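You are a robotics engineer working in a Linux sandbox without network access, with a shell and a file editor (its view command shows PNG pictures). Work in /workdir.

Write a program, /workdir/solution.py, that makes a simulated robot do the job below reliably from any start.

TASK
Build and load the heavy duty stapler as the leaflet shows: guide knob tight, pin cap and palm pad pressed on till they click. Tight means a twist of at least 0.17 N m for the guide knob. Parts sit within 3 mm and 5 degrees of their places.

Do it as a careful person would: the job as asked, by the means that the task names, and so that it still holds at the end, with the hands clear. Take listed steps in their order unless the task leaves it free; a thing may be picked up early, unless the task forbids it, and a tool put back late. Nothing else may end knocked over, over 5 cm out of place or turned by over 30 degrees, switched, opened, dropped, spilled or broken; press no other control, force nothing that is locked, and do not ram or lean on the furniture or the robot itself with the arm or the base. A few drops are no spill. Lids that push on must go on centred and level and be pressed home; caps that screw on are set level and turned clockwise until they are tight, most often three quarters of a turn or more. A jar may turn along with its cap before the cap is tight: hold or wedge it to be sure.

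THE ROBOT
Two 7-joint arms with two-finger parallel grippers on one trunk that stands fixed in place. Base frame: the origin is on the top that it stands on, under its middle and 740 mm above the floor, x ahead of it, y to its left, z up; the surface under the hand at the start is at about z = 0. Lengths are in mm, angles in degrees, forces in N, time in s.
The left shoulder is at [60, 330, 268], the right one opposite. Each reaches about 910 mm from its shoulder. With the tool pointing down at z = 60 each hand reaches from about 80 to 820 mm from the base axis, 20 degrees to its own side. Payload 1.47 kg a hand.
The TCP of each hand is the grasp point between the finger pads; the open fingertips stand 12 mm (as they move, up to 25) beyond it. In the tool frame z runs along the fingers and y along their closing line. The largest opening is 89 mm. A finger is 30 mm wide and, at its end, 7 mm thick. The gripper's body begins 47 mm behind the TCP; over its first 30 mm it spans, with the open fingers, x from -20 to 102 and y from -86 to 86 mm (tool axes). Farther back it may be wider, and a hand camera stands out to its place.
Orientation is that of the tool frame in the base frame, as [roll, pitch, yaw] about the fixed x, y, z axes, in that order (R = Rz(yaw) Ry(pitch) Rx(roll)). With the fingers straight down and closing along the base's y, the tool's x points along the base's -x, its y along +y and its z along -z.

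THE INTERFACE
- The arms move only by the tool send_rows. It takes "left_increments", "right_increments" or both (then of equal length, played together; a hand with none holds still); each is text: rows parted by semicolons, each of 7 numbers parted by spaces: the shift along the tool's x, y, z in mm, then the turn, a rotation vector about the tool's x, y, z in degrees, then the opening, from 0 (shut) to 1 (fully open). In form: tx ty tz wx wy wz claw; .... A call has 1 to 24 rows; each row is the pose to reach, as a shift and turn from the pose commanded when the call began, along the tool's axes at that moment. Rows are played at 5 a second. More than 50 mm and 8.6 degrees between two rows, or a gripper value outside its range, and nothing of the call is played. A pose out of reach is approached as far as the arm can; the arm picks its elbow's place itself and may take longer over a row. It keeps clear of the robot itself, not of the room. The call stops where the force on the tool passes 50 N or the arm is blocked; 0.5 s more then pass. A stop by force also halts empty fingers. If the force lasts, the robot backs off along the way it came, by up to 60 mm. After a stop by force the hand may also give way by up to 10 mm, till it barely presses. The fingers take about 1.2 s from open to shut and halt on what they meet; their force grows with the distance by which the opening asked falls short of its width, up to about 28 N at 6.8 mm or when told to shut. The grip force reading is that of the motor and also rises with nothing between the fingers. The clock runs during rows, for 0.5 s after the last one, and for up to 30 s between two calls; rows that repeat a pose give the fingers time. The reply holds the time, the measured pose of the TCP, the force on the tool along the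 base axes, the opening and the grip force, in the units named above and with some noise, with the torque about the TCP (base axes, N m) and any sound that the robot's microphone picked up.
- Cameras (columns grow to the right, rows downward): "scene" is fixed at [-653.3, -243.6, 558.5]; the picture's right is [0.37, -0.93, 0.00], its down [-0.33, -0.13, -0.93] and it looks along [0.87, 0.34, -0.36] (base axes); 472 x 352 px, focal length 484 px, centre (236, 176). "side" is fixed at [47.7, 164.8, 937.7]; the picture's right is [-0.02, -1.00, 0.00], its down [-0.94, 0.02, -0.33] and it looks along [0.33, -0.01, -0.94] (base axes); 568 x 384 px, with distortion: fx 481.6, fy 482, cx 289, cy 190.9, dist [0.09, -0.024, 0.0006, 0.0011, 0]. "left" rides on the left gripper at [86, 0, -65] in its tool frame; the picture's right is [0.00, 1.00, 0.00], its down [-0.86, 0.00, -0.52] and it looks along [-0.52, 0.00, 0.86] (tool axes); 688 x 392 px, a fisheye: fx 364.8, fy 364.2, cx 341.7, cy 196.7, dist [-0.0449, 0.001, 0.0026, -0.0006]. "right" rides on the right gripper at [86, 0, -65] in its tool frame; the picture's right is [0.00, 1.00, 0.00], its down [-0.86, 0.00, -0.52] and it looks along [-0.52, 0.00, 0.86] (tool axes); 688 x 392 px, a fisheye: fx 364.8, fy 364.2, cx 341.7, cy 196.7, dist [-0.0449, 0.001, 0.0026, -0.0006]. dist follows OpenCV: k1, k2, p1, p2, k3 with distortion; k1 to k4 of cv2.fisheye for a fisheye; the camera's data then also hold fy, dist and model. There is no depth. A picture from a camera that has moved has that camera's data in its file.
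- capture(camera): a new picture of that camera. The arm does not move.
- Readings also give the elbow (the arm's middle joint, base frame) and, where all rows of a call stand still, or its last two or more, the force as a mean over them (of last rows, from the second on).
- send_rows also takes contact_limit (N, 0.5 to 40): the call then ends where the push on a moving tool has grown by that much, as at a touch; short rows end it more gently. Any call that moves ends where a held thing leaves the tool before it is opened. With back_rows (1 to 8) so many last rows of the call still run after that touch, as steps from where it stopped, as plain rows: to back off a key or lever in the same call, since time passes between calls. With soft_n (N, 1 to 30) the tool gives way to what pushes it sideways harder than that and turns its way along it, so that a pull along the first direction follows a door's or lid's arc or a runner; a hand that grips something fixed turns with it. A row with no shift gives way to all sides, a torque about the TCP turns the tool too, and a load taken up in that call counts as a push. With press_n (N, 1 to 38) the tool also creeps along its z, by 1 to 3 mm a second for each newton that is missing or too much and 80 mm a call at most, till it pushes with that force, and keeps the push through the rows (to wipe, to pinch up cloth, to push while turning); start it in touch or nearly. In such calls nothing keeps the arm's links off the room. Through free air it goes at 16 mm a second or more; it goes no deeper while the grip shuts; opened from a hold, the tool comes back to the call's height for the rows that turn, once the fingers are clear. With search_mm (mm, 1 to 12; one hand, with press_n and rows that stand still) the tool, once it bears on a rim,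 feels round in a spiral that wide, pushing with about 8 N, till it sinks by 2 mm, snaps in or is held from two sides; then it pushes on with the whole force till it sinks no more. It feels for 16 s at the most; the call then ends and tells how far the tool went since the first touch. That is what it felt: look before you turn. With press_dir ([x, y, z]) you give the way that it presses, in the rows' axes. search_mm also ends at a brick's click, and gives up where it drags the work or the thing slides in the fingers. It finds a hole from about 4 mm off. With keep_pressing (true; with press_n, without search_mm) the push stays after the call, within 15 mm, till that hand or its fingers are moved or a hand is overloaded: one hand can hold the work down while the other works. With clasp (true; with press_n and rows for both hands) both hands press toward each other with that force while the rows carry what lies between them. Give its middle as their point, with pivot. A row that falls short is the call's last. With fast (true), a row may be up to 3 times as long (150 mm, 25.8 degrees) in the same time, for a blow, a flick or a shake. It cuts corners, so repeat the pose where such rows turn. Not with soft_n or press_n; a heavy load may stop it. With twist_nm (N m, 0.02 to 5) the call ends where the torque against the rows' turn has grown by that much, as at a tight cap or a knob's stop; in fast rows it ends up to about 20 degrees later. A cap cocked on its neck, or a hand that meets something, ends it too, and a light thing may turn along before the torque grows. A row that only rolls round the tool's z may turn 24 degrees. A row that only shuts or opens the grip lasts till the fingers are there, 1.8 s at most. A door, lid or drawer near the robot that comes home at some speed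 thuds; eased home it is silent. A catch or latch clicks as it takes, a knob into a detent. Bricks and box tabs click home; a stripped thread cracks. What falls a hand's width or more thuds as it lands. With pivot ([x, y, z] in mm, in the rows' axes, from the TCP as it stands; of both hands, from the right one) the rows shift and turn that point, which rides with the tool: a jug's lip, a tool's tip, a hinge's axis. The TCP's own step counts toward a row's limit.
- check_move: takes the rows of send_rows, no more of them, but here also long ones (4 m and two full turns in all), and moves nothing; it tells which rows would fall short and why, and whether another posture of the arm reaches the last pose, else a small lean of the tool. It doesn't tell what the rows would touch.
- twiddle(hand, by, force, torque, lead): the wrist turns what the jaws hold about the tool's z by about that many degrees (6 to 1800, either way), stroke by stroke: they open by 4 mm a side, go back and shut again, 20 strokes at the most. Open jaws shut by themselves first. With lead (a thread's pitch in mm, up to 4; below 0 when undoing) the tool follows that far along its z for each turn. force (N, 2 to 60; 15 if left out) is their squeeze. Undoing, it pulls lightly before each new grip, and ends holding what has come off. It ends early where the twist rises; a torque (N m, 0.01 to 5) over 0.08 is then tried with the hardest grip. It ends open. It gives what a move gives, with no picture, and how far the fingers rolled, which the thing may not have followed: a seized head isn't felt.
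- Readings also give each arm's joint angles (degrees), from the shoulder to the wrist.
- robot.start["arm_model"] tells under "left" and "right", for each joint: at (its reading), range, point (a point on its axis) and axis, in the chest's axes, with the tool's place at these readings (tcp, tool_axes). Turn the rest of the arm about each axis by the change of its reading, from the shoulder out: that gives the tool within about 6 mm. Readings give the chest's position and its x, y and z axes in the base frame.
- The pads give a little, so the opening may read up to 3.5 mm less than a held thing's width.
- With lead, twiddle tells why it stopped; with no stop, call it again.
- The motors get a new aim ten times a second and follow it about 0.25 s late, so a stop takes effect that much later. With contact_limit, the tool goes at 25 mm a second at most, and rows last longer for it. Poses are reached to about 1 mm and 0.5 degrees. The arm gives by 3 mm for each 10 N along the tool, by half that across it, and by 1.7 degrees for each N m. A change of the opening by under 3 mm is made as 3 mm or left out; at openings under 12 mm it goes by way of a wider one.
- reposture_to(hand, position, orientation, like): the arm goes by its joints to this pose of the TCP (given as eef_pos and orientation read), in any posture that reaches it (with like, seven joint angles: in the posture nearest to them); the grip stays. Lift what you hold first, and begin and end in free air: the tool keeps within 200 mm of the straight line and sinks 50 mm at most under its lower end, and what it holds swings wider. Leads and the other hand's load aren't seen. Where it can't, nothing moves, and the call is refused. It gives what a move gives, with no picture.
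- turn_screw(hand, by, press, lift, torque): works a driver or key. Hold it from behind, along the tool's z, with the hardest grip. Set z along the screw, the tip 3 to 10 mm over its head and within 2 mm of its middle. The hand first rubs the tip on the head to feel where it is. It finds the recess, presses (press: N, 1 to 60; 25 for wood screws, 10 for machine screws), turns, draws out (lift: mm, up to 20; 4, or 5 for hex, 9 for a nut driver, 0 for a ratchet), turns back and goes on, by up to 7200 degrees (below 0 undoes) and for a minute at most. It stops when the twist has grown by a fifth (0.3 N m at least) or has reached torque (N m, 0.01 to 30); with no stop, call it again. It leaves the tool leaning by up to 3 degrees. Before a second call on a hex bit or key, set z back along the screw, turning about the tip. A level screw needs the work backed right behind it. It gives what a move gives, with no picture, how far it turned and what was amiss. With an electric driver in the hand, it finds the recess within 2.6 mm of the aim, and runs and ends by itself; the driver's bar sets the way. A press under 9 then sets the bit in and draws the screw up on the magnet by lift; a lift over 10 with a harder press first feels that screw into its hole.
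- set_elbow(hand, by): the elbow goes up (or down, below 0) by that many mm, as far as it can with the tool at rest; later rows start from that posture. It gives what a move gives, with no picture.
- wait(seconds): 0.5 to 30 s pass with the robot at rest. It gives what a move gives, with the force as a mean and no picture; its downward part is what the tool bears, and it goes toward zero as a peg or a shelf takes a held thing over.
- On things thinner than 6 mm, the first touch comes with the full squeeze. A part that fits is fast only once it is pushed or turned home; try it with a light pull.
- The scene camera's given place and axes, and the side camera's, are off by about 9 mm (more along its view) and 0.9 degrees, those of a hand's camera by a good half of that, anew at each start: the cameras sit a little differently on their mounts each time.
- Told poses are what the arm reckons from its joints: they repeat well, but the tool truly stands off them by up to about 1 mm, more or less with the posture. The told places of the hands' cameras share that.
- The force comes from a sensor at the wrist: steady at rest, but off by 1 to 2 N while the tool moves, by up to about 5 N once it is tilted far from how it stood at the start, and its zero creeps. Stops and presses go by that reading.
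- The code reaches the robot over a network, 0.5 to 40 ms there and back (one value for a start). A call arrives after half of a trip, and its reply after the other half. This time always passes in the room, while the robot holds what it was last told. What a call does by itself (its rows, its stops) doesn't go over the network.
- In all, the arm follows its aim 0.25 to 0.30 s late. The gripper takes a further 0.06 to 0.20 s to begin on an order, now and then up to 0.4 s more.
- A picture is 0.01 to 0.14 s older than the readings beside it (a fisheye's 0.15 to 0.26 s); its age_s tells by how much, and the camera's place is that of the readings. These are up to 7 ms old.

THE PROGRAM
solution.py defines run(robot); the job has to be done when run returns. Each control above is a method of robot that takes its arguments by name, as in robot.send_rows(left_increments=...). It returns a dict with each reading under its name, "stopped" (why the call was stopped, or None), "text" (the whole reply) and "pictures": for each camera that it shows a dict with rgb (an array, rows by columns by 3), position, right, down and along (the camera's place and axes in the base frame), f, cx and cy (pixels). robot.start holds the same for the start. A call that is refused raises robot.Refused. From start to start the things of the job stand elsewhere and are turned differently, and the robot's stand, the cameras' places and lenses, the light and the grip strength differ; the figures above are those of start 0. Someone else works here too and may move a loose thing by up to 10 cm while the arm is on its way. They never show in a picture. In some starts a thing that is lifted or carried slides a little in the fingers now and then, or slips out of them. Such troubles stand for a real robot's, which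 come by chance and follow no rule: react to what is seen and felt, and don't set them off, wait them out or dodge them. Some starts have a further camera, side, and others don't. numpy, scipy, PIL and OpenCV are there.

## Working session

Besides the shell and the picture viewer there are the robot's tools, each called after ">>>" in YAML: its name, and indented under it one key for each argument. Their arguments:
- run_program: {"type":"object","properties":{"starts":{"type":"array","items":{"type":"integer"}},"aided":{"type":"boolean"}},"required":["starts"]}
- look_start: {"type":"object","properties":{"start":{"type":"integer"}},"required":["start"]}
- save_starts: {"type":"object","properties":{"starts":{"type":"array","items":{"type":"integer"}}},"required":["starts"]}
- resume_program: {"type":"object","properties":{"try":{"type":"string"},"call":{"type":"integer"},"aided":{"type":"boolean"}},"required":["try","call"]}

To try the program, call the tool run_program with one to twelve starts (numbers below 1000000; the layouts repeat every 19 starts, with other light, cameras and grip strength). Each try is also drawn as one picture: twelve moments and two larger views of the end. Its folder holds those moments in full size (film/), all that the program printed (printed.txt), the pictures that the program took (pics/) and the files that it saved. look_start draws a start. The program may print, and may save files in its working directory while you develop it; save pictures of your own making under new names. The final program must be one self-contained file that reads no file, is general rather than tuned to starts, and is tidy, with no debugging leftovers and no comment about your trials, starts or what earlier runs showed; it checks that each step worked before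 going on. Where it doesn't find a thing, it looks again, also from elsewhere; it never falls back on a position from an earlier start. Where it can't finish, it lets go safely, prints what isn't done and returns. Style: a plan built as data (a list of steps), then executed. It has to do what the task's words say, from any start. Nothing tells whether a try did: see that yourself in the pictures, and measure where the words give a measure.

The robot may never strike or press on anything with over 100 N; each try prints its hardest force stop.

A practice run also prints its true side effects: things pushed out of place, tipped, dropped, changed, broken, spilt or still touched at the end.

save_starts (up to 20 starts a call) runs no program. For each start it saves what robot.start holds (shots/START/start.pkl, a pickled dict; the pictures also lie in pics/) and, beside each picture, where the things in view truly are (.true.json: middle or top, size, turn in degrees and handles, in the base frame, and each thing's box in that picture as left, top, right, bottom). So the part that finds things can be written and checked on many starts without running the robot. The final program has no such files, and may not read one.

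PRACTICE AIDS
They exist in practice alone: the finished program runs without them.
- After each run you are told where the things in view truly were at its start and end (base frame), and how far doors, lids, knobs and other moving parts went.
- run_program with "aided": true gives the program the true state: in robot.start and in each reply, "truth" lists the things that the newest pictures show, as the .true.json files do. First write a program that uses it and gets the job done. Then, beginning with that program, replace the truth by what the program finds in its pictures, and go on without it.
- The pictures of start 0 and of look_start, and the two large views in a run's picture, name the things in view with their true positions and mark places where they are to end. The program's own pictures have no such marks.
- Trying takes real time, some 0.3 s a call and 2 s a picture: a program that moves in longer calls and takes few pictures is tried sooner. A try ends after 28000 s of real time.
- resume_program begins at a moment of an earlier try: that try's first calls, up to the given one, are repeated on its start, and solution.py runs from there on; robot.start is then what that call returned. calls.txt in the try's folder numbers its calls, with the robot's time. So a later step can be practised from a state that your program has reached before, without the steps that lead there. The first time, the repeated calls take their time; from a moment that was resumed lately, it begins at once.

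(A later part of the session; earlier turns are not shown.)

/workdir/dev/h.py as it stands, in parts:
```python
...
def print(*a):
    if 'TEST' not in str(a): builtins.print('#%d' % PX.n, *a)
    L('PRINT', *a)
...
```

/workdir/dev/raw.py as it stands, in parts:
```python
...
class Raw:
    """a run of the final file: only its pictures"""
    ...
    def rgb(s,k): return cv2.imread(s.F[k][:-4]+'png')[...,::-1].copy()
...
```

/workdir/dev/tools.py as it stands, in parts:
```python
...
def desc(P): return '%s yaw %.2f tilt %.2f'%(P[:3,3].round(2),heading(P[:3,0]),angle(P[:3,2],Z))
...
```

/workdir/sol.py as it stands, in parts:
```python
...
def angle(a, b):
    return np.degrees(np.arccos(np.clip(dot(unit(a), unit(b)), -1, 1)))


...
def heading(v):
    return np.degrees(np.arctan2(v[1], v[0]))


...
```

```bash
cd /workdir && cat src/30_hand.py src/60_scene.py
```

```text
# ---------------------------------------------------------------- arms and hands

OPEN = 89.0


class Trouble(Exception):
    """Something went otherwise than planned."""


class NoWay(Trouble):
    """A hand has no way to where it should go."""


def downward(facing, lean=0.0):
    """The tool pointing down with its camera on the side of that heading, then leaning so that the camera rises."""
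    return turn((facing - 180) * Z) @ turn((180 + lean) * Y)


def raised(place, height):
    return shift(z=max(0.0, height - place[2, 3])) @ place


class Arm:
    """The kinematics of one arm."""

    def __init__(self, start, name):
        model = start["arm_model"][name]
        chest = TO_BENCH @ pose(start["chest position"])
        self.zero, self.limits = np.array(model["at"]), np.transpose(model["range"])
        self.points, self.axes = apply(chest, model["point"]), unit(model["axis"]) @ chest[:3, :3].T
        self.tool = chest @ pose(model["tcp"], Rotation.from_matrix(np.transpose(model["tool_axes"])).as_matrix())

    def chain(self, joints):
        """The tool's pose at these joint angles, and a point and the axis of each joint."""
        turns = Rotation.from_rotvec(self.axes * (joints - self.zero)[:, None], degrees=True).as_matrix()
        hinges = [pose(p - r @ p, r) for p, r in zip(self.points, turns)]
        links = np.array(list(itertools.accumulate(hinges, np.matmul)))
        return (links[-1] @ self.tool, dot(links[:, :3, :3], self.points[:, None]) + links[:, :3, 3],
                dot(links[:, :3, :3], self.axes[:, None]))

    def solve(self, goal, joints, upright=0.0):
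        """Joint angles for a pose, from these on; `upright` draws the elbow up.  None if it is out of reach."""
        for k in range(60):
            tool, points, axes = self.chain(joints)
            error = step_between(tool, goal) * np.repeat([0.2, 1], 3)
            pull = (np.clip(joints, self.limits[0] + 4, self.limits[1] - 4) - joints
                    - upright * joints[2] * np.eye(7)[2]) * (k < 45)
            jacobian = np.c_[0.2 * np.radians(np.cross(axes, tool[:3, 3] - points)), axes]
            step = pull + jacobian @ np.linalg.solve(jacobian.T @ jacobian + 1e-4 * np.eye(6), error - pull @ jacobian)
            if norm(error) < 0.02 and norm(step) < 0.2:
                return joints
            joints = np.clip(joints + step / max(1, np.abs(step).max() / 25), self.limits[0] + 2, self.limits[1] - 2)
        return None

    def posture(self, goal):
        """Joint angles for a pose with the elbow up and the wrist well within its range, or None."""
        swivel = heading(apply(BENCH, apply(goal, -250 * Z) - self.points[0])) * self.axes[0, 2]
        seed = np.array([swivel, 0, 0, 110, 0, 70, 0.0])
        tool, _, axes = self.chain(seed)
        roll = ((heading(goal[:3, 1]) - heading(tool[:3, 1])) * axes[6, 2] + 180) % 360 - 180
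        for seed[6] in (roll, -roll)[:1 + (abs(roll) > 120)]:
            joints = self.solve(goal, seed.copy(), upright=0.3)
            if joints is not None and abs(joints[6]) < 155 and abs(joints[2]) < 45 and joints[5] > 5:
                return joints
        return None

    def is_clear(self, joints, bodies):
        """Whether there is such a posture, with forearm and wrist off these bodies; the robot keeps clear of itself."""
        if joints is None:
            return False
        points, bodies = self.chain(joints)[1], [body for body in bodies if body[0] is not ROOM]
        gaps = clearance(np.vstack([np.linspace(points[3], points[5], 6), points[6]]), bodies, 85)
        return gaps[:-1].min() >= 85 and gaps[-1] >= 65

    def reaches(self, goal, bodies):
        return self.is_clear(self.posture(goal), bodies)


class Hand:
    """One hand.  Both hands share the robot's latest readings."""

    def __init__(self, robot, name, readings):
        self.robot, self.name, self.readings = robot, name, readings
        self.arm = Arm(readings, name)
        self.opening, self.tare = OPEN, np.zeros(6)
        self.held_width = None

    @property
    def pose(self):
        axes = Rotation.from_euler("xyz", self.readings[self.name + "_orientation"], degrees=True).as_matrix()
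        return TO_BENCH @ pose(self.readings[self.name + "_eef_pos"], axes)

    @property
    def joints(self):
        return np.array(self.readings[self.name + "_joint angles"], float)

    @property
    def width(self):
        return self.readings[self.name + "_gripper_width"]

    @property
    def wrench(self):
        """Force and torque on the tool since it was last weighed."""
        force = self.readings.get(self.name + "_mean force", self.readings[self.name + "_ft_force"])
        return apply(TO_BENCH, [force, self.readings[self.name + "_torque"]]).ravel() - self.tare

    @property
    def heard_click(self):
        return any(word in str(self.readings.get("heard")) for word in ("snap", "click"))

    def call(self, control, **arguments):
        try:
            reply = getattr(self.robot, control)(**arguments)
        except self.robot.Refused as refusal:
            raise NoWay(f"{control} was refused: {refusal}") from None
        self.readings.update(reply)
        if self.held_width and self.width < self.held_width - 4:
            self.held_width = None
            raise Trouble("it slipped out of the fingers")
        if reply["stopped"] and not {"contact_limit", "twist_nm"} & set(arguments):
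            raise Trouble(reply["stopped"])

    def rows(self, steps, origin):
        """The argument of send_rows for these steps, which are along the bench's axes."""
        rows = (np.r_[step[:3] @ origin[:3, :3], step[3:] @ origin[:3, :3], self.opening / OPEN] for step in steps)
        return {self.name + "_increments": ";".join(" ".join(f"{v:.3f}" for v in row) for row in rows)}

    def send(self, **arguments):
        """Play rows; tells whether they ran to their end rather than to a touch or twist that was asked for."""
        self.call("send_rows", **arguments)
        return not self.readings["stopped"]

    def nudge(self, *steps, **limits):
        return self.send(**self.rows(steps, self.pose), **limits)

    def move(self, *goals, pace=20, **limits):
        """Go through these poses in straight lines, by `pace` mm a row at the most."""
        path = [self.pose]
        for goal in goals:
            start, step = path[-1], step_between(path[-1], goal)
            count = int(max(norm(step[:3]) / pace, norm(step[3:]) / 8)) + 1
            path += [nudged(start, step * (k + 1) / count) for k in range(count)]
        path += path[-1:] * 2
        return all(self.send(**self.rows([step_between(path[k], p) for p in path[k + 1:k + 25]], path[k]), **limits)
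                   for k in range(0, len(path) - 1, 24))

    def grip(self, opening):
        self.opening, self.held_width = min(opening, OPEN), None
        self.nudge(np.zeros(6))

    def weigh(self):
        self.call("wait", seconds=0.6)
        self.tare = self.tare + self.wrench

    def reposture(self, goal, joints):
        goal = BENCH @ goal
        self.call("reposture_to", hand=self.name, position=goal[:3, 3].tolist(), like=joints.tolist(),
                  orientation=Rotation.from_matrix(goal[:3, :3]).as_euler("xyz", degrees=True).tolist())

    def travel(self, goal, bodies, load=None):
        """Go to a pose in free air, no higher over the bodies than needed.  load: points of a held thing.

        The tool swings as the joints take it or, if there is no room for that, keeps to a straight line.
        """
        width = round(self.width)
        points = np.vstack([hand_skin(width, width)[::2]] + ([] if load is None else [load]))
        for straight, height in itertools.product((False, True), range(0, 420, 20)):
            start, end = raised(self.pose, height), raised(goal, height)
            if 0 < height < min(start[2, 3], end[2, 3]):
                continue
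            first, last = self.arm.solve(start, self.joints), self.arm.posture(end)
            if first is None or last is None:
                continue
            sweep = np.abs(last - first).max()
            by_joints = load is None and sweep > 25 and not straight
            sag = 50 if by_joints else 15 if sweep > 12 else 0
            postures = np.linspace(first, last, int(sweep / 3) + 2)
            path = np.array([self.arm.chain(joints)[0] for joints in postures])
            if straight:
                path[:, :3, 3] = np.linspace(start[:3, 3], end[:3, 3], len(path))
                postures = list(map(self.arm.solve, path, postures))
            if (clearance(np.vstack([apply(p, points) for p in path]) - sag * Z, bodies, 8).min() < 8
                    or not all(self.arm.is_clear(joints, bodies) for joints in postures[2:-2])):
                continue
            if by_joints:
                if start[2, 3] > self.pose[2, 3]:
                    self.move(start, pace=30)
                self.reposture(end, last)
                self.call("wait", seconds=0.5)
                return self.move(goal) if end[2, 3] > goal[2, 3] else None
            return self.move(start, *path[1:-1], end, goal, pace=25)
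        raise NoWay("there is no free way for the hand")


def press(pushes, most, done=lambda: False):
    """Let each hand push along its direction, ever harder up to `most`, till done; it gives way sideways.

    With `most` at zero the hands ease off instead.  Tells whether it was done.
    """
    held = {hand: hand.pose for hand in pushes}
    lead, patience = next(iter(pushes)), 3 if most else 1
    for _ in range(60):
        loads = [-hand.wrench[:3] @ way for hand, way in pushes.items()]
        wanted = max(min(min(loads) + 5, most), min(loads) - 10)
        misses = {hand: hand.wrench[:3] + wanted * way for hand, way in pushes.items()}
        patience -= wanted == most and max(map(norm, misses.values())) < 2.5
        if patience <= 0:
            break
        rows = {}
        for hand, miss in misses.items():
            rows |= hand.rows([np.r_[0.28 * miss, 0.6 * turn_of(held[hand] @ inv(hand.pose))]] * 3, hand.pose)
        lead.send(**rows)
        if done():
            return True
    return False


# ---------------------------------------------------------------- what stands where

# Places of the camera from which it takes in the whole bench, each with the tool's facing and lean.
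SURVEY = [((-620, 60, 330), 180, 20), ((-560, 230, 330), 180, 25), ((-420, 130, 330), 180, 15),
          ((-200, 130, 330), 180, 28), ((-340, 230, 330), 90, 12), ((-540, 200, 330), 90, 15),
          ((-440, 40, 330), 15, 15), ((-250, 130, 330), 0, 10)]
# Places of the camera as seen from a thing that it looks at, each with the tool's lean.
CLOSE_UPS = [((80, 60, 140), 0), ((15, 0, 160), 15), ((80, -60, 140), 0), ((125, 0, 115), -20)]
FIXTURES = {"robot": ROOM, "base": BASE, "leaflet": LEAFLET, "walls": WALLS,
            "small board": SMALL_BOARD, "long board": LONG_BOARD}
# Spots of the base, each with the facing for close views of it.
ALL_SIDES = [((0, 70, 45), 180), ((0, -70, 45), 180), ((0, -70, 45), 0), ((0, 70, 45), 0)]
SURE, GOOD, LIKELY, FAINT = 0.65, 0.55, 0.4, 0.15


class Scene:
    """The poses of all things, kept up to date through one hand's camera."""

    def __init__(self, hand, parts):
        self.hand, self.shapes = hand, FIXTURES | parts
        self.camera = Camera(hand.readings["pictures"][hand.name], hand.pose)
        self.places, self.fitted, self.surveys = {"robot": TO_BENCH}, [], 0
        self.ruled_out, self.tried = {}, []

    def bodies(self, *but):
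        return [(self.shapes[name], place) for name, place in self.places.items() if name not in but]

    def search(self, name, views, more=()):
        return Search(self.shapes[name], views, [*self.bodies(name), *more], tumbles=name not in FIXTURES)

    def picture(self):
        hand = self.hand
        hand.call("wait", seconds=0.5)
        rgb = hand.robot.capture(camera=hand.name)["pictures"][hand.name]["rgb"]
        return View(self.camera, rgb, hand.pose, hand.width)

    def look(self, eye, facing, lean):
        """A view from there, or None if the hand cannot get there."""
        hand, bodies = self.hand, self.bodies()
        tool = pose(eye) @ downward(facing, lean) @ pose(-self.camera.mount[:3, 3])
        if clearance(apply(tool, hand_skin(0, OPEN)), bodies).min() < 20 or not hand.arm.reaches(tool, bodies):
            return None
        try:
            hand.travel(tool, bodies)
        except NoWay:
            return None
        if hand.opening < OPEN:
            hand.grip(OPEN)
        return self.picture()

    def close_views(self, point, facing=180):
        """Three views of a point from near by and from different sides, with about that facing."""
        views = []
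        for scale, aside in sorted(grid([1, 1.2, 1.45, 1.8], [0, -30, -60, -90, -135, -180, 30, 90]),
                                   key=lambda c: c[0] + abs(c[1]) / 300):
            for eye, lean in CLOSE_UPS:
                eye = scale * apply(turn((facing + aside) * Z), eye)
                if all(angle(eye, view.eye - point) > 24 for view in views):
                    views += filter(None, [self.look(point + eye, facing + aside, lean)])
                if len(views) == 3:
                    return views
        raise Trouble("the camera cannot get near")

    def move_base(self, place):
        change = place @ inv(self.places.setdefault("base", place))
        for name in ["base", *self.fitted]:
            self.places[name] = change @ self.places[name]

    def inspect(self, spots):
        """Close views of these spots of the base, which is measured in them; if it has been moved, it is sought."""
        for _ in range(3):
            base = self.places["base"]
            views = [view for spot, facing in spots for view in self.close_views(apply(base, spot), facing)]
            search = self.search("base", views)
            _, base = max((search.judge(base @ shift(y=y), LEVEL) for y in range(-24, 25, 8)), key=mark_of)
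            if all(agreement(BASE, base, search.views[k:k + 3]) > 0.5 for k in range(0, len(views), 3)):
                self.move_base(search.judge(base, LEVEL)[1])
                return views
            self.survey()
        raise Trouble("the base is not to be seen")

    def set_up(self, views, low, high):
        """Learn the table's colour and the camera's mount, and find the things that stay where they are."""
        table = grid(np.arange(-750, -100, 10), np.arange(-130, 0, 10), [0])
        sights = [(view, *view.among(self.bodies()).sees(table)) for view in views]
        self.camera.table = np.median(np.vstack([tones_of(view.rgb)[rows[seen], columns[seen], :2]
                                                 for view, seen, columns, rows in sights]), axis=0)
        fit_fingers(self.camera, views)
        mount = self.camera.mount
        for _, guess in self.search("base", views).scan(low, high, 6, 8):
            base = fit_mount(self.camera, views, guess, np.geomspace(8, 1.2, 14))
            if self.search("base", views).judge(base, LEVEL)[0] > SURE:
                break
            self.camera.mount = mount
        else:
            raise Trouble("the base is not to be seen")
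        self.move_base(base)
        self.places["leaflet"] = find_leaflet(views, self.bodies(), base)
        self.places["walls"] = find_corner(views, self.bodies())

    def calibrate(self, views):
        """Refine the camera's mount on close views of the base."""
        views = views + self.inspect([((0, 60, 40), 0), ((0, -40, 20), 90), ((0, -40, 20), 180)])
        self.move_base(fit_mount(self.camera, views, self.places["base"], np.geomspace(4, 1.2, 8)))

    def survey(self):
        """Look over the whole bench, each time from other places, and find whatever is not where it was."""
        aside = apply(turn(130 * self.surveys * Z), (-50, 0, 25)) * min(self.surveys, 1)
        margin = 60 * min(self.surveys, 2)
        low, high = (-800 - margin, -170 - margin, 2), (-20, 400 + margin, 45)
        self.surveys += 1
        views = [view for eye, facing, lean in SURVEY if (view := self.look(eye + aside, facing, lean))]
        if len(views) < 4:
            raise Trouble("the camera cannot get over the bench")
        first = "base" not in self.places
        if first:
            self.set_up(views, low, high)
        else:
            search = Search(BASE, views, self.bodies("base", *self.fitted), tumbles=False)
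            self.move_base(max(search.judge(self.places["base"], LEVEL), *search.scan(low, high, 6, 4), key=mark_of)[1])
        for name in ("small board", "long board"):
            search = self.search(name, views)
            sightings = search.scan(low, high, 6, 4) + ([] if first else [search.judge(self.places[name], LEVEL)])
            board = max(sightings, key=mark_of)[1]
            self.places[name] = pose(board[:3, 3] * (1, 1, 0)) @ turn(((heading(board[:, 0]) + 90) % 180 - 90) * Z)
        loose = [name for name in self.shapes if name not in FIXTURES and name not in self.fitted]
        for name in loose:
            if name in self.places and self.search(name, views).judge(self.places[name], FREE / 50)[0] < SURE:
                del self.places[name]
        for long in (True, False):
            self.find([name for name in loose if name not in self.places and self.shapes[name].long == long],
                      views, low, np.add(high, 40 * long * Z))
        if first:
            self.calibrate(views)

    def seek(self, name, views, *where, **how):
        """The best sighting of a part, but for the spots that closer looks have ruled out."""
        search = self.search(name, views)
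        for mark, place in search.scan(*where, **how):
            if all(norm(place[:3, 3] - spot) > 20 for spot in self.ruled_out.get(name, [])):
                return search.polish((mark, place))
        return -1, place

    def find(self, names, views, low, high):
        """Find these parts; where two claim one spot, the better mark wins and the other is sought again."""
        found = {name: self.seek(name, views, low, high, 4, 5) for name in names}
        while found:
            name = max(found, key=lambda name: found[name][0])
            mark, place = found.pop(name)
            if mark > LIKELY:
                self.places[name] = place
                for other, (mark, there) in found.items():
                    gap = self.shapes[name].distance(apply(inv(place) @ there, self.shapes[other].skin)).min()
                    if mark < SURE or gap < 0:
                        found[other] = self.seek(other, views, low, high, 4, 5)

    def examine(self, name, views):
        """The mark and pose of a part, from close views of where it should be."""
        search, place = self.search(name, views), self.places[name]
        reach = np.array([1, 1, 0]) * self.shapes[name].radius + (20, 20, 30)
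        sightings = [search.judge(place, leeway) for leeway in (LEVEL, FREE)]
        for _ in range(2):
            middle = place[:3, 3]
            sightings += search.scan(np.maximum(middle - reach, (-1e4, -1e4, 1)), middle + reach,
                                     max(2, reach[0] / 40), 1, by_edges=True)
            place = max(sightings, key=mark_of)[1]
            if norm(place[:3, 3] - middle) < 15:
                break
        if self.shapes[name].squat:
            sightings += search.every_way_round(place[:3, 3])
        return search.polish(max(sightings, key=mark_of))

    def comb(self, name):
        """Search the stapler itself for a part that may have fallen on it."""
        views = self.inspect([(np.add(spot, 50 * self.shapes[name].long * Z), facing) for spot, facing in ALL_SIDES])
        corners = apply(self.places["base"], grid([-60, 60], [-160, 150], [2, 100]))
        self.places[name] = self.seek(name, views, corners.min(0), corners.max(0), 3, 5, by_edges=True)[1]

    def locate(self, name):
        """Find out just where a part is.  A doubtful sighting counts once other places were searched in vain.

        Each vain try to take the part from a spot makes a sighting there more doubtful.
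        """
        sightings, self.ruled_out = [], {name: []}
        for look_about, needed in ((lambda: None, GOOD), (self.survey, 0.5), (lambda: self.comb(name), 0.45),
                                   (self.survey, LIKELY), (self.survey, LIKELY)):
            look_about()
            if name in self.places:
                views = [view for spot in self.shapes[name].spots
                         for view in self.close_views(apply(self.places[name], spot))]
                mark, place = self.examine(name, views)
                tries = sum(norm(place[:3, 3] - spot) < 15 for spot in self.tried)
                sightings.append((LIKELY + (mark - LIKELY) * 0.6 ** tries, place))
                self.ruled_out[name].append(self.places.pop(name)[:3, 3])
            if sightings and max(sightings, key=mark_of)[0] > needed:
                self.places[name], self.ruled_out = max(sightings, key=mark_of)[1], {}
                return
        raise Trouble("it is not to be seen")
```

```bash
cd /workdir && cat dev/probe.py dev/go.sh dev/final.sh dev/build.sh; head -5 runs/057_start763926/calls.txt | cut -c1-250; grep -n -i "stop\|touch" runs/057_start763926/calls.txt | head -5 | cut -c1-250; wc -l runs/057_start763926/calls.txt; cat dev/tools.py
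```

```text
import numpy as np, pickle
def run(robot):
    c,s=np.cos(np.radians(135)),np.sin(np.radians(135)); R=np.array([[c,-s,0],[s,c,0],[0,0,1]])
    def show(r):
        for h in('left','right'):
            print(h,(R@r[h+'_eef_pos']).round(1),r[h+'_orientation'],'f',(R@r.get(h+'_mean force',r[h+'_ft_force'])).round(1),'t',(R@r[h+'_torque']).round(2),r[h+'_gripper_width'])
        print(r.get('stopped'),r.get('heard'))
    show(robot.start); T={}
    for cam in('left','right','scene','side'):
        try: r=robot.capture(camera=cam)
        except Exception: continue
        for t in r.get('truth') or []: T[t['name']]=t
    for n in('stapler base','hinge pin','pin cap','stapler lever'):
        if n in T: print(n,(R@T[n]['centre']).round(1),T[n]['yaw'],T[n]['tilt'])
#!/bin/bash
# go.sh [RUN_S STEP [STOP]]
cd /workdir; bash dev/build.sh dev/h.py $HOOK
if [ -n "$2" ]; then sed -i "s/^RESUME = None  #R/RESUME = ('${1/_/_start}', $2)/" solution.py; grep "STEP $2 " runs/${1/_/_start}/log.txt; fi
if [ -n "$3" ]; then sed -i "s/^STOP = None/STOP = $3/" solution.py; fi
python3 -c "import solution"
#!/bin/bash
# the final build: no harness, no DEV lines, two blank lines round section heads
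cd /workdir; cat src/*.py > sol.py
python3 - <<'P'
import re
s=''.join(l for l in open('sol.py') if '# DEV' not in l)
s=re.sub(r'\n{4,}','\n\n\n',s); s=re.sub(r'\n+(# -{20,})',r'\n\n\n\1',s)
open('solution.py','w').write(s.rstrip('\n')+'\n')
P
python3 -c "import solution"; awk 'length>120' solution.py; wc -l solution.py; md5sum solution.py
#!/bin/bash
# usage: build.sh [dev file appended]
cd /workdir; cat src/*.py > sol.py; cat sol.py "$@" > solution.py; python3 -c "import ast;ast.parse(open('solution.py').read())"
1 1.8 s reposture_to
2 4.3 s reposture_to
3 5.4 s wait
4 6.4 s wait
5 6.4 s capture
1847 runs/057_start763926/calls.txt
import sys; sys.path.insert(0,'/workdir'); sys.path.insert(0,'/workdir/dev')
import pickle,glob,time,re
import sol
from sol import *
from vis import save,montage,pack,load
np.set_printoptions(suppress=True,precision=2,linewidth=170)
def calviews(run):
    """views with bundle-adjusted poses"""
    C=pickle.load(open(f'/workdir/dev/cal_{run}_left.pkl','rb'))
    log=[l for l in pickle.load(open(glob.glob(f'/workdir/runs/{run}*/log.pkl')[0],'rb')) if l.get('cam','left')=='left']
    V=[]
    for c,l in zip(C,log):
        tool=pose(l['left_eef_pos'],Rotation.from_euler('xyz',l['left_orientation'],degrees=True).as_matrix())
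        V.append(View(Camera(c,tool),c['rgb'],tool,l['left_gripper_width']))
    return V
def overlay(v,items,size=240,half=None,gam=.8,centre=None):
    sh,P=items[0][:2]; px=v.project(apply(P,sh.corners)); c=(px.min(0)+px.max(0))/2 if centre is None else np.array(centre); h=half or (px.max(0)-px.min(0)).max()*.6+6
    s=size/2/h; im=cv2.warpAffine(v.rgb,np.array([[s,0,size/2-s*c[0]],[0,s,size/2-s*c[1]]]),(size,size),flags=cv2.INTER_CUBIC)
    im=(255*(im/255)**gam).astype(np.uint8)
    for k,(sh,P) in enumerate(items):
        p=sh.outline(apply(inv(P),v.eye))[0]
        for u in ((v.project(apply(P,p))-c)*s+size/2).round().astype(int):
            if 0<=u.min() and u.max()<size-1: im[u[1]:u[1]+1+(size>300),u[0]:u[0]+1+(size>300)]=[(0,255,0),(255,0,255),(0,255,255)][min(k,2)]
    return im
def parfit(make,p0,cases,spreads=(3,2,1.5,1.2,1.2,1.2),leeway=(5,5,5,10,10,10),prior=2.):
    """cases: list of [pose,views,blockers]; fits shape parameters (dict) and the poses"""
    from scipy.spatial import cKDTree
    names=list(p0); p=np.array([p0[n] for n in names],float); n=len(p); ps=p.copy(); P0=[c[0] for c in cases]
    for sp in spreads:
        S=make(**dict(zip(names,p))); D=[make(**dict(zip(names,p+.02*e))) for e in np.eye(n)]
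        N=n+6*len(cases); pr=np.r_[np.full(n,prior),np.tile(3/np.square(leeway),len(cases))]; A=np.diag(pr)
        b=pr*np.r_[ps-p,np.concatenate([step_between(c[0],q) for c,q in zip(cases,P0)])]; res=[]
        for k,(P,V,Bl) in enumerate(cases):
            for v in V:
                Q=v.tool@P if Bl=='tool' else P
                m=v.match_edges(S,Q,sp)
                if not m: continue
                J=np.zeros((len(m.points),N)); J[:,n+6*k:n+6*k+6]=m.jacobian(Q[:3,3])@np.kron(np.eye(2),v.tool[:3,:3] if Bl=='tool' else np.eye(3))
                for i,d in enumerate(D):
                    q=apply(Q,d.outline(apply(inv(Q),v.eye))[0]); ds,j=cKDTree(q).query(m.points)
                    J[:,i]=dot(q[j]-m.points,m.rates)/.02*(ds<.06)
                W=J.T*m.weights(sp); A+=W@J; b+=W@m.offsets; res+=list(m.offsets[m.strengths>.3])
        x=np.linalg.solve(A,b); p+=x[:n]
        for k,c in enumerate(cases): c[0]=nudged(c[0],x[n+6*k:n+6*k+6])
    sd=np.sqrt(np.diag(inv(A)))[:n]
    print(' '.join('%s=%.2f(%.2f)'%t for t in zip(names,p,sd)),'med|r| %.2f'%np.median(np.abs(res)))
    return make(**dict(zip(names,p)))
def desc(P): return '%s yaw %.2f tilt %.2f'%(P[:3,3].round(2),heading(P[:3,0]),angle(P[:3,2],Z))
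SH={'stapler base':'BASE','anvil':'ANVIL','paper guide':'GUIDE','guide knob':'KNOB','return spring':'SPRING','staple magazine':'MAGAZINE','copper staple strip':'STRIP','sprung pusher':'PUSHER','stapler lever':'LEVER','hinge pin':'PIN','pin cap':'CAP','palm pad':'PAD','stapler leaflet':'LEAFLET','small parts board':'SMALL_BOARD','long parts board':'LONG_BOARD'}
def tshape(t): return getattr(sol,SH[t['name']])
def tpose(t):
    P=TO_BENCH@pose(t['centre'])@turn(t['yaw']*Z)
    if SH[t['name']] in('BASE','LEAFLET','SMALL_BOARD','LONG_BOARD'): P[2,3]=0
    if t['name']=='hinge pin': P=P@turn(90*X)
    return P
def loadrun(d):
    L=[l for l in pickle.load(open(f'/workdir/runs/{d}/log.pkl','rb')) if l['hand']=='left']
    for l in L:
        if not l.get('bench'): l['tool']=TO_BENCH@l['tool']
    cam=Camera(L[0]['pic'],L[0]['tool']); V=[View(cam,l['pic']['rgb'],l['tool'],l['width']) for l in L]
    tr={}
    for l,v in zip(L,V):
        v.tag=l['tag']; v.truth=l['truth']
        if l['tag']=='survey':
            for t in l['truth']: tr[(t['name'],tuple(t['centre']))]=t
    return cam,V,list(tr.values())
def wire(v,bodies,size=344,half=172,centre=(344,196)):
    c=np.array(centre,float); s=size/2/half
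    im=cv2.warpAffine(v.rgb,np.array([[s,0,size/2-s*c[0]],[0,s,size/2-s*c[1]]]),(size,size),flags=cv2.INTER_CUBIC); im=(255*(im/255)**.8).astype(np.uint8)
    for sh,P in bodies:
        for so in sh.solids:
            for u in ((v.project(apply(P,np.array([r[:3] for r in so.edge_samples(2)])))-c)*s+size/2).round().astype(int):
                if 0<=u.min() and u.max()<size: im[u[1],u[0]]=(0,255,0)
    return im
def loadsv(s):
    cam,V,tr=loadrun(f'007_start{s}'); cam.mount,cam.table,W=pickle.load(open(f'/tmp/sv{s}.pkl','rb'))
    return cam,V,tr,[(getattr(sol,n),P) for n,P in W]
def ortho(v,F,axis,val,ur,vr,s=6,gam=.75):
    u=np.arange(ur[0],ur[1],1/s); w=np.arange(vr[0],vr[1],1/s)[::-1]
    U,V=np.meshgrid(u,w); W=U*0+val
    P=np.stack({'z':(U,V,W),'x':(W,U,V),'y':(U,W,V)}[axis],-1)
    im=np.mean([cv2.remap(c.rgb,c.project(apply(F,P)).astype(np.float32),None,cv2.INTER_CUBIC) for c in (v if isinstance(v,list) else [v])],0)
    im=(255*(im/255)**gam).astype(np.uint8)
    for a in range(int(np.ceil(ur[0]/5))*5,int(ur[1]),5):
        for b in range(int(np.ceil(vr[0]/5))*5,int(vr[1]),5):
            cv2.circle(im,(int(np.argmin(abs(u-a))),int(np.argmin(abs(w-b)))),int(a%10==0 and b%10==0),(0,255,0),-1)
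    for a in range(int(np.ceil(ur[0]/10))*10,int(ur[1]),10): cv2.putText(im,str(a),(int(np.argmin(abs(u-a)))-10,11),0,.38,(255,0,0),1)
    for b in range(int(np.ceil(vr[0]/10))*10,int(vr[1]),10): cv2.putText(im,str(b),(0,int(np.argmin(abs(w-b)))+4),0,.38,(255,0,0),1)
    return im
TN = {'stapler base':'base','staple magazine':'magazine','sprung pusher':'pusher','stapler lever':'lever','copper staple strip':'strip','stapler leaflet':'leaflet','small parts board':'small board','long parts board':'long board'}
SHAPES = FIXTURES | {s.name: s.shape for s in PLAN}; STEP = {s.name: s for s in PLAN}
class Rec:
    """a run logged by dev/h.py"""
    def __init__(s, d):
        s.L = pickle.load(open(glob.glob(f'/workdir/runs/{d.replace("_","_start") if "start" not in d else d}/log.pkl')[0], 'rb')); s.P = s.L.get('pics') or [p for f in sorted(glob.glob(f'/workdir/runs/{d.replace("_","_start")}/chunk_*.pkl')) for p in pickle.load(open(f, 'rb'))]; st = s.L['start']
        s.hand = Hand(None, 'left', dict(st)); s.sc = Scene(s.hand, {x.name: x.shape for x in PLAN}); s.cam = s.sc.camera; s.told = s.cam.mount
        s.cam.mount, s.cam.table = s.L['mount'], s.L['table']
    def view(s, k):
        p = s.P[k]; v = View(s.cam, cv2.imdecode(p['png'], 1), p['tool'], p['width']); v.truth = p['truth']; return v
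    def views(s, ks): return [s.view(k) for k in ks]
    def at(s, k):
        s.sc.places = dict(s.P[k]['places'])
        if s.sc.places.pop('wall', None) is not None: s.sc.places['walls'] = shift(s.sc.places['long board'][0, 3] - 760, 525)
        return s.sc
    def terr(s, k, name, P):
        ts = [t for j in np.atleast_1d(k) for t in s.P[j]['truth'] if TN.get(t['name'], t['name']) in name]
        if not ts: return None
        t = min(ts, key=lambda t: norm(apply(TO_BENCH, t['centre']) - P[:3, 3])); return P[:3, 3] - apply(TO_BENCH, t['centre']) * (1, 1, name not in FIXTURES)
    def find(s, step, by): return [k for k, p in enumerate(s.P) if p['step'] == step and by in p['by']]
```

```bash
cd /workdir && dev/py <<'E'
from raw import *
R=Raw('057_763926'); T={int(l.split()[0]):l.strip() for l in open(R.d+'/calls.txt')}
for k,(c,t) in enumerate(zip(R.calls,R.tools)):
    if 700<c<1300 and t[2,3]<110: print(k,c,t[:3,3].round(1),'lean %.0f'%angle(t[:3,2],-Z),'head %.0f'%heading(t[:3,0]))
print(R.J[0].keys())
E
ls runs/057_start763926/pics | sed -n '1,12p'
```

```text
79 708 [-162.7  148.1   82. ] lean 0 head 90
87 746 [-159.7  154.7  109.4] lean 0 head -180
89 752 [-159.9  274.9  110. ] lean 0 head -180
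90 758 [-158.5    5.2  109.1] lean 0 head -180
91 765 [-158.2  126.4  109.4] lean 0 head -180
101 808 [-508.9 -342.3   89.1] lean 0 head -180
102 811 [-508.9 -223.4   88.6] lean 0 head -180
103 817 [-538.3 -282.9   95.2] lean 20 head -180
104 821 [-386.2 -296.7   94.9] lean 20 head -150
105 827 [-363.2 -314.3   94.8] lean 20 head -90
119 906 [-159.8  154.5  109.6] lean 0 head 180
121 912 [-160.3  274.4  108.7] lean 0 head 180
122 918 [-159.     4.1  109.6] lean 0 head -180
123 924 [-159.1  124.   109.8] lean 0 head -180
132 965 [-163.4  144.1   85.2] lean 20 head 90
133 976 [-160.1  154.9  109. ] lean 0 head 180
135 982 [-160.1  274.9  109.5] lean 0 head -180
136 988 [-159.9    4.2  109.1] lean 0 head -180
137 994 [-159.3  125.   109.8] lean 0 head 180
146 1033 [-520.5 -341.3   88.3] lean 0 head -180
147 1036 [-520.1 -221.9   88.8] lean 0 head 180
148 1042 [-548.9 -282.4   94.7] lean 20 head 180
149 1046 [-399.6 -281.6   94.4] lean 20 head 180
151 1054 [-374.4 -314.1   94.9] lean 20 head -90
182 1207 [-160.3  155.   108.3] lean 0 head 180
184 1213 [-160.7  275.1  108.3] lean 0 head -180
185 1219 [-159.5    4.5  108.4] lean 0 head -180
186 1223 [-159.1  124.2  108.4] lean 0 head -180
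196 1264 [-526.2 -341.3   89.3] lean 0 head -180
197 1267 [-526.6 -222.6   88. ] lean 0 head -180
198 1273 [-555.7 -283.    94.7] lean 20 head -180
199 1277 [-405.3 -282.6   95.2] lean 20 head -180
201 1285 [-380.5 -314.9   95.6] lean 20 head -90
202 1292 [-160.5  104.3   79.4] lean 10 head 91
dict_keys(['position', 'right', 'down', 'along', 'f', 'cx', 'cy', 'fy', 'dist', 'model', 'age_s'])
000_left.json
000_left.png
000_right.json
000_right.png
000_scene.json
000_scene.png
000_side.json
000_side.png
006_left.json
006_left.png
011_left.json
011_left.png
```

```bash
cd /workdir && sed -n '150,285p' src/20_shapes.py; cat dev/h.py
```

```text
        return points, rows[:, 3:6], rows[:, 12], contour


SIDES = (-1, 1)
HALF_TURNS = [turn(a * Z) for a in (0, 180)]
ALL_TURNS = [turn(a * Z) for a in range(0, 360, 2)]
HINGE = np.array([0.0, 118.0, 68.0])

BASE = Shape(
    [Solid([(x * (26 + 10 * np.cos(t)), y * (130 + 10 * np.sin(t)), z) for x in SIDES for y in SIDES
            for t in np.linspace(0, np.pi / 2, 6) for z in (1.5, 18)], "grey", 1.5),
     box(17.7, (96, 140), (18, 54), "grey", edged=False), box(17.7, (135.6, 140), (54, 66), "grey", edged=False),
     box(28, 130, (0, 1.5), "grey", edged=False),
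     box(22, (-10, 14), (17, 18.1)), box((19, 32), (-121, -49), (17, 18.1)),
     lathe([(2.7, 18), (2.7, 32), (1.9, 33)], "grey", at=(0, -78), sides=12),
     lathe([(5.4, 18), (5.4, 32.5), (4.3, 34)], "grey", at=(0, -51), sides=16)]
    + [solid for s in SIDES for solid in (
        lathe([(2.5, 18), (2.5, 24), (1.3, 25.5)], "grey", at=(11 * s, -124), sides=12),
        box((17.7 * s, 23.2 * s), (96, 140), (18, 78), "grey"),
        Solid([(x * s, y, z) for x, z in ((17.7, 78), (23.2, 78), (20.3, 84), (23.2, 84))
               for y in (96, 140)], "grey"),
        prism((17.7 * s, 23.2 * s), [(50.5, 18), (96, 18), (96, 56)], "grey"))],
    [bore(HINGE + 23.2 * s * X, s * X, 4.3) for s in SIDES], spacing=3.0)

ANVIL = Shape([box(18, 13, 5, "steel", 0.5)], [bore((11 * x, 0, 5 * z), z * Z, 3.3) for x in SIDES for z in SIDES],
              ups=(Z, Y, X, -Z), twins=HALF_TURNS,
              stripes=[np.r_[s * x, 0, 5, Z, Y] for s in SIDES for x in (2, 3, 4, 5)])

GUIDE = Shape([box(40, 14, (-5, 0), "yellow", 0.4), box(40, (-14, -10.5), (0, 12), "yellow", 0.4)]
              + [box((36.8 * s, 40 * s), 14, (-12, -5), "yellow", 0.4) for s in SIDES],
              [bore((0, 0, 0), Z, 3.6), bore((0, 0, -5), -Z, 3.6)], ups=(Z, Y, (0, -0.44, -0.9)))

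KNOB = Shape([lathe([(12.7, 2), (12.7, 10), (10.8, 12)], "black"), lathe([(7.2, -12), (7.2, 2)], "black")],
             ups=(Z, (0, 0.93, 0.36), -Z), twins=ALL_TURNS)

SPRING = Shape([lathe([(9, -18), (9, 18)], "grey", 1.0)], ups=(Z, Y),
               twins=ALL_TURNS + [m @ turn(180 * X) for m in ALL_TURNS],
               stripes=[np.r_[9 * m[:3, 0] + z * Z, m[:3, 0], Z] for m in ALL_TURNS[::12] for z in range(-14, 15, 4)])

MAGAZINE = Shape(
    [box(11, (-135, -121.5), (-12, 16), "steel", 0.5), box(11, (-121.5, 135), (-10, -7), "steel"),
     box(7.8, (44, 48), (-7, 3), "steel"), lathe([(3, -16), (5, -10)], at=(0, -51), sides=8)]
    + [solid for s in SIDES for solid in (box((7.8 * s, 11 * s), (-121.5, 100), (-7, 3), "steel"),
                                          box((7.8 * s, 11 * s), (100, 135), (-7, 14), "steel"))],
    [bore((11 * s, 118, 4), s * X, 4.3) for s in SIDES], spacing=2.5, ups=(Z, X, -X, -Z))

STRIP = Shape([box(6.5, 22.5, (9, 10), "copper")] + [box((5.5 * s, 6.5 * s), 22.5, (-10, 9), "copper") for s in SIDES],
              ups=(Z, X, -Z), twins=HALF_TURNS)

PUSHER = Shape([box(6.5, (-36, -12), 10.5, "orange", 0.7), box(6.5, (32, 36), (-10.5, 1.5), "steel", 0.5),
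                Solid([(4.5 * np.cos(t), y, 4.5 * np.sin(t) - 4) for y in (-12, 32)
                       for t in np.arange(8) * np.pi / 4], "steel", edged=False)], ups=(Z, X, -X, -Z))

LEVER = Shape(
    [prism((-16.5, 16.5), outline, "blue", 1.3) for outline in (
        [(-137.7, 11.3), (-137.7, 24.7), (-99, 24.7), (-99, 10)],
        [(-99, 10), (-99, 24.7), (-18, 16.7), (-18, 1.5)],
        [(-18, 1.5), (-18, 16.7), (137.7, -1), (137.7, -7.8), (102.5, -7.8)])]
    + [lathe([(4, 24.7), (4, 30), (2.3, 32)], "grey", at=(0, -117), sides=12), box(6, (-124, -118), (-4, 12))]
    + [solid for s in SIDES for solid in (box((8 * s, 16.3 * s), (-33, -21), (-22, 4), "blue", 0.5),
                                          box((12.5 * s, 16.5 * s), (102.5, 137.7), (-31.3, -7.8), "blue", 0.5))],
    [bore((16.5 * s, 120.5, -21), s * X, 4.3) for s in SIDES], spacing=3.0,
    ups=(Z, X, -X, (0, -0.11, -1)))

PIN = Shape([lathe([(9.3, 21.6), (9.3, 34.5), (8.3, 35.5)], "steel"),
             lathe([(1.9, -35.5), (3.8, -32.2), (3.8, 21.6)], "steel", sides=16)],
            ups=(Y, (0, 1, 0.11)), twins=ALL_TURNS)

CAP = Shape([lathe([(10, -8), (10, 8)], "black", 0.5)], [bore((0, 0, -8), -Z, 4)], ups=(Z, Y, -Z), twins=ALL_TURNS,
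            stripes=mouth(-8, 4))

PAD = Shape([lathe([(19, -8), (19, 2.5), (13, 6.6), (4, 8)], "red", sides=32)], [bore((0, 0, -8), -Z, 4.5)],
            ups=(Z, Y, -Z), twins=ALL_TURNS, stripes=mouth(-8, 4.5))

LEAFLET = Shape([box(210, (-96, -90), (0, 5), "grey", edged=False),
                 prism((-232, 232), [(-95, 0), (-95, 5), (90, 267), (96, 267), (96, 0)])],
                line(range(-204, 205, 4), -96, 3), spacing=5.0)

WALLS = Shape([box((-400, 0), (-900, 400), (0, 900)), box((0, 1600), (0, 400), (0, 900))], spacing=200.0)

SMALL_BOARD = Shape(
    [box(105, 115, (0, 8), "board"), lathe([(4.5, 8), (4.5, 16)], at=(25, 88), sides=8)]
    + [box((x - 4, x + 4), (70, 106), (8, 17)) for x in (-72, -28)]
    + [box((x - 3, x + 3), y, (8, z)) for x in (11, 46)
       for y, z in (((-95, -65), 20), ((-89, -84), 25), ((-76, -71), 25))], spacing=6.0)

LONG_BOARD = Shape(
    [box(65, 140, (0, 8), "board")] + [box((-46, -8), (y - 5, y + 5), (8, 18)) for y in (-96, 99)]
    + [box((13, 57), (-38, -22), (8, 26)), box((13, 57), (108, 128), (8, 17))], spacing=6.0)

ROOM = Shape([lathe([(72, 0), (95, 380)], at=(60, 330 * s), sides=12) for s in SIDES]
             + [lathe([(60, 0), (60, 600)], sides=8)], spacing=100.0)


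def clearance(points, bodies, far=20.0):
    """Each point's distance from the table and from these (shape, pose) pairs, `far` at the most."""
    result = np.minimum(points[:, 2], far)
    for shape, place in bodies:
        local = apply(inv(place), points)
        near = np.all((local > shape.low - far) & (local < shape.high + far), axis=1)
        if near.any():
            result[near] = np.minimum(result[near], shape.distance(local[near], far=far))
    return result


def reach_of(opening):
    """How far the fingertips stand beyond the TCP: the fingers swing on 55 mm links."""
    return np.sqrt(55.0 ** 2 - (opening / 2 - 9.0) ** 2) - 30.0


@lru_cache(maxsize=None)
def fingers(opening):
    tip, half = reach_of(opening), opening / 2
    plate = [(x * a, tip - back) for x in SIDES for a, back in ((15.8, 38), (15.8, 4.2), (14.9, 2.1), (12.8, 1.2))]
    return Shape([solid for s in SIDES for solid in (
        Solid([(x, s * (half + y), z) for x, z in plate for y in (0, 7)], "black"),
        box(8, (s * (half + 7), s * (half + 15)), (tip - 40, tip - 9)),
        box(16, (s * (half + 2), s * (half + 18)), (tip - 58, tip - 38)))], spacing=2.4)


@lru_cache(maxsize=None)
def hand_skin(narrowest, widest):
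    """Points round the room that the hand needs while its fingers move between two openings."""
    tips = reach_of(np.linspace(narrowest, widest, 5))
    tip, root, inner, outer = tips.max(), tips.min() - 38, narrowest / 2 + 1.5, widest / 2 + 2
    fine = [Solid([(x * a, s * y, z) for x in SIDES for a, y, z in corners]) for s in SIDES for corners in (
        [(a, y, z) for a, z in ((14.5, tip), (17.5, tip - 3), (17.5, root)) for y in (inner, outer + 7)],
        [(10, outer, tip - 7), (10, outer + 12, tip - 7), (10, outer + 15, tip - 14), (10, outer + 15, root)])]
    coarse = [prism((-20, 20), [(s * (inner + 2), tip - 36), (s * (outer + 19), tip - 36), (s * (outer + 55), -35),
                                (s * (outer + 55), -80), (s * inner, -80)]) for s in SIDES]
    coarse += [box((-28, 40), 56, (-80, -45)), box(45, 58, (-250, -80)), box((-66, 0), 26, (-130, -82)),
               Solid([(x, 22 * s, z) for s in SIDES
                      for x, z in ((68, -70), (102, -54), (121, -88), (115, -106), (35, -138))])]
    return np.vstack([solid.face_samples(spacing)[:, :3] for solids, spacing in ((fine, 4), (coarse, 14))
                      for solid in solids] + [solid.frame for solid in fine + coarse])


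# ======== dev harness
import pickle, time, traceback, os, builtins
np.set_printoptions(suppress=True, precision=1, linewidth=200)
cv2.setNumThreads(1)
import ctypes
    for fn in ('scipy_openblas_set_num_threads64_', 'scipy_openblas_set_num_threads', 'openblas_set_num_threads', 'openblas_set_num_threads64_'):
        if hasattr(ctypes.CDLL(lib), fn): getattr(ctypes.CDLL(lib), fn)(1)
RESUME = None  #R
STOP = None
TN = {'stapler base':'base','staple magazine':'magazine','sprung pusher':'pusher','stapler lever':'lever','copper staple strip':'strip','stapler leaflet':'leaflet','small parts board':'small board','long parts board':'long board'}
class Proxy:
    def __init__(s, r): s.r, s.n, s.start, s.Refused, s.truth, s.t, s.pic = r, 0, dict(r.start), r.Refused, [], 0, 0
    def __getattr__(s, k):
        def f(**a):
            r = getattr(s.r, k)(**a); s.n += 1; s.t = r.get('time_s', s.t)
            if k == 'capture': s.truth = r.get('truth') or []
            else:
                g = lambda h: '%s f%s t%s w%.1f' % (apply(TO_BENCH, r[h+'_eef_pos']), apply(TO_BENCH, r.get(h+'_mean force', r[h+'_ft_force'])), (apply(TO_BENCH, r[h+'_torque'])*100).round(), r[h+'_gripper_width'])
                o = {x: y for x, y in a.items() if 'increments' not in x and x not in ('position', 'orientation', 'like')}
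                CL.write('%d t%.0f %s %s %s j%s %s %s %s\n' % (s.n, s.t, k[:6], o or '', g('left'), np.round(r['left_joint angles']).astype(int), 'R ' + g('right') if 'right_increments' in a else '', str(r['stopped'] or '')[:60], r.get('heard', ''))); CL.flush()
                if 'heard' in r: L('heard', r['heard'])
            return r
        return f
def L(*a): builtins.print('#%d t%.0f p%d' % (PX.n, PX.t, len(PICS)), *a, file=LG, flush=True)
def print(*a):
    if 'TEST' not in str(a): builtins.print('#%d' % PX.n, *a)
    L('PRINT', *a)
def terr(name, P):
    ts = [t for t in PX.truth if TN.get(t['name'], t['name']) in name]
    if not ts: return ''
    t = min(ts, key=lambda t: norm(apply(TO_BENCH, t['centre']) - P[:3, 3])); d = P[:3, 3] - apply(TO_BENCH, t['centre']) + (42*Z if name == 'base' else 0)
    return 'err%s tilt %.0f/%d' % (d, angle(P[:3, 2], Z), t['tilt'])
def after(cls, name, f):
    g = getattr(cls, name)
    def w(s, *a, **k):
        r = g(s, *a, **k); f(s, r, *a); return r
    setattr(cls, name, w); return w
def ori(T): return 'f%d l%d' % (heading(T[:3, 0]) % 360, round(angle(T[:3, 2], -Z)*np.sign(T[2, 0] + 1e-3)))
def run(robot):
    global PX, LG, CL, PICS
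    PX = Proxy(robot); LG = open('log.txt', 'w'); CL = open('mycalls.txt', 'w'); PICS = []; t0 = time.time(); first = 0
    if RESUME:
        st = pickle.load(open('/workdir/runs/%s/state_%d.pkl' % RESUME, 'rb')); PX.start = st['start'] | PX.start; PX.start['pictures'] = st['start']['pictures']; PX.n = st['n']; first = RESUME[1]
    job = Job(PX, PLAN); sc = job.scene; cur = ['']
    after(Scene, 'picture', lambda s, v: PICS.append(dict(png=cv2.imencode('.png', v.rgb)[1], tool=v.tool, width=s.hand.width, truth=PX.truth, step=cur[0], by=[f.name for f in traceback.extract_stack()][-12:-2], places=dict(s.places), mount=s.camera.mount, grasp=job.grasp and job.grasp.tool)))
    def ex(s, r, name, views):
        step = [x for x in PLAN if x.name == name][0]; agreement(step.shape, r[1], s.search(name, views).views); H = s.places.get(step.on, np.eye(4)) @ step.home
        L('examine', name, '%.2f' % r[0], (agreement.last*100).round(), r[1][:3, 3], terr(name, r[1]), 'HOME %s %.1f' % ((r[1]-H)[:3, 3] @ s.places['base'][:3, :3], step.shape.apart(r[1], H)[1]) if norm((r[1]-H)[:3, 3]) < 25 else '')
    after(Scene, 'examine', ex)
    after(Job, 'measure', lambda s, m, step, v: None if m > .5 and s.is_home(step) else L('measure', step.name, '%.2f' % m, s.is_home(step), 'key', apply(sc.places[step.name], step.key) - apply(s.home(step), step.key)))
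    after(Scene, 'comb', lambda s, r, name: L('comb', s.places[name][:3, 3]))
    after(Scene, 'move_base', lambda s, r, P: L('base %.2f %.2f %.2f yaw %.2f' % (*P[:3, 3], heading(P[:, 0])), terr('base', P)))
    after(Scene, 'survey', lambda s, r: L('survey missing', [n for n in s.shapes if n not in s.places], 'cpu %.0f' % time.process_time()))
    after(Planner, 'best', lambda s, g, *a: L('grasp', g and 'c%d w%d/%d %s>%s' % (g.cost, g.width, g.opening, ori(s.place @ g.tool), ori(g.goal @ g.tool))))
    after(Job, 'advance', lambda s, r, step, goal, way, *a: L('advance off', r, 'at', (s.held()-goal)[:3, 3] @ sc.places['base'][:3, :3]))
    after(Job, 'look_at_load', lambda s, r, step: L('load slid %.1f' % r, terr(step.name, s.held()), 'w%.1f' % s.hand.width))
    if 'hook' in globals(): hook(job)
    def dump():
        pickle.dump(dict(start=PX.start, table=sc.camera.table, mount=sc.camera.mount), open('log.pkl', 'wb'))
        for k in range(0, len(PICS), 40):
            if PICS[min(k + 39, len(PICS) - 1)] is not None: pickle.dump(PICS[k:k + 40], open('chunk_%04d.pkl' % k, 'wb'))
            if k + 40 <= len(PICS): PICS[k:k + 40] = [None] * 40
    try:
        if RESUME: sc.places, sc.fitted, sc.surveys, sc.camera.mount, sc.camera.table = st['scene']
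        else: job.stand_back()
        job.plan = PLAN[:STOP]; globals()['MOST_TROUBLES'] = 7; job.fastened = set(sc.fitted)
        def left(s, r):
            if r and r[0].name != cur[0]:
                k = PLAN.index(r[0]); cur[0] = r[0].name; L('STEP', k, cur[0]); dump()
                pickle.dump(dict(start=PX.start, n=PX.n, scene=(sc.places, sc.fitted, sc.surveys, sc.camera.mount, sc.camera.table)), open('state_%d.pkl' % k, 'wb'))
        after(Job, 'steps_left', left)
        while True:
            job.work()
            if not job.steps_left(): job.hand.move(raised(job.hand.pose, CLEAR_HEIGHT)); print('ALL DONE'); break
            bad = job.steps_left()[0]; print('FAILED', bad.name)
            if 'hook' not in globals() or bad.shape.long or bad.name in ('hinge pin', 'paper guide'): break
            job.plan.remove(bad)
    except Exception: print(traceback.format_exc()[-900:])
    dump()
    print('t%.0f pics %d real %.0f cpu %.0f' % (PX.t, len(PICS), time.time()-t0, time.process_time()))
```

```bash
cd /workdir && dev/py <<'E'
from raw import *
R=Raw('057_763926'); T={int(l.split()[0]):l.strip() for l in open(R.d+'/calls.txt')}
for k,(c,t) in enumerate(zip(R.calls,R.tools)):
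    if 450<c<720 and t[2,3]<110: print(k,c,t[:3,3].round(1),'lean %.0f'%angle(t[:3,2],-Z),'head %.0f'%heading(t[:3,0]))
print({k:desc(v) for k,v in R.sc.places.items()})
for c0 in (708,965,1292):
    print([T[c] for c in range(c0-1,c0+7)])
ks=[k for k,t in enumerate(R.tools) if t[2,3]<90 and abs(t[0,3]+160)<15 and R.calls[k]<1400]
print(ks,[R.calls[k] for k in ks])
im=np.vstack([np.hstack([R.rgb(k) for k in ks[:2]]),np.hstack([R.rgb(k) for k in ks[-2:]])])
cv2.imwrite('/workdir/pics/mag12.png',(255*(im[...,::-1]/255)**.7).astype(np.uint8))
E
```

```text
40 479 [-460.1  146.   105.6] lean 0 head -180
41 485 [-413.6  206.   106.8] lean 15 head -180
42 491 [-460.3  265.8  105.7] lean 0 head -180
43 498 [-460.9  202.5   84.6] lean 0 head 125
44 505 [-290.5   97.4   89.9] lean 0 head 86
48 532 [-159.   152.6  109.1] lean 0 head -180
50 541 [-158.8  272.8  109.2] lean 0 head 180
51 547 [-158.     2.   109.5] lean 0 head -180
52 553 [-158.6  123.1  109.9] lean 0 head 180
54 567 [-162.5  135.6   82.3] lean 0 head 90
55 577 [-159.   154.2  110. ] lean 0 head -180
57 583 [-159.3  273.4  110. ] lean 0 head -180
59 596 [-159.   123.6  109.9] lean 0 head -180
73 676 [-159.2  154.9  109.5] lean 0 head -180
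75 682 [-159.3  275.3  108.9] lean 0 head -180
77 694 [-158.7  125.4  108.7] lean 0 head -180
79 708 [-162.7  148.1   82. ] lean 0 head 90
{'robot': '[-0.  0.  0.] yaw 135.00 tilt 0.00', 'base': '[-287.27  148.22   -0.  ] yaw -4.45 tilt 0.00', 'leaflet': '[-275.62  424.27   -0.  ] yaw -1.84 tilt 0.00', 'walls': '[-885.  520.    0.] yaw 0.00 tilt 0.00'}
['707 1002.6 s reposture_to', '708 1003.7 s wait', '709 1005.6 s send_rows', '710 1006.6 s wait', '711 1006.7 s capture', '712 1007.9 s send_rows', '713 1009.3 s reposture_to', '714 1010.3 s wait']
['964 1410.4 s capture', '965 1412.2 s reposture_to', '966 1413.3 s wait', '967 1414.3 s wait', '968 1414.3 s capture', '969 1439.8 s reposture_to', '970 1440.8 s wait', '971 1442.0 s send_rows']
['1291 1955.8 s send_rows', '1292 1957.8 s send_rows', '1293 1963.3 s send_rows', '1294 1965.6 s send_rows', '1295 1966.7 s wait', '1296 1966.7 s capture', '1297 1968.6 s wait', '1298 1972.1 s send_rows']
[54, 79, 132, 202] [567, 708, 965, 1292]
```

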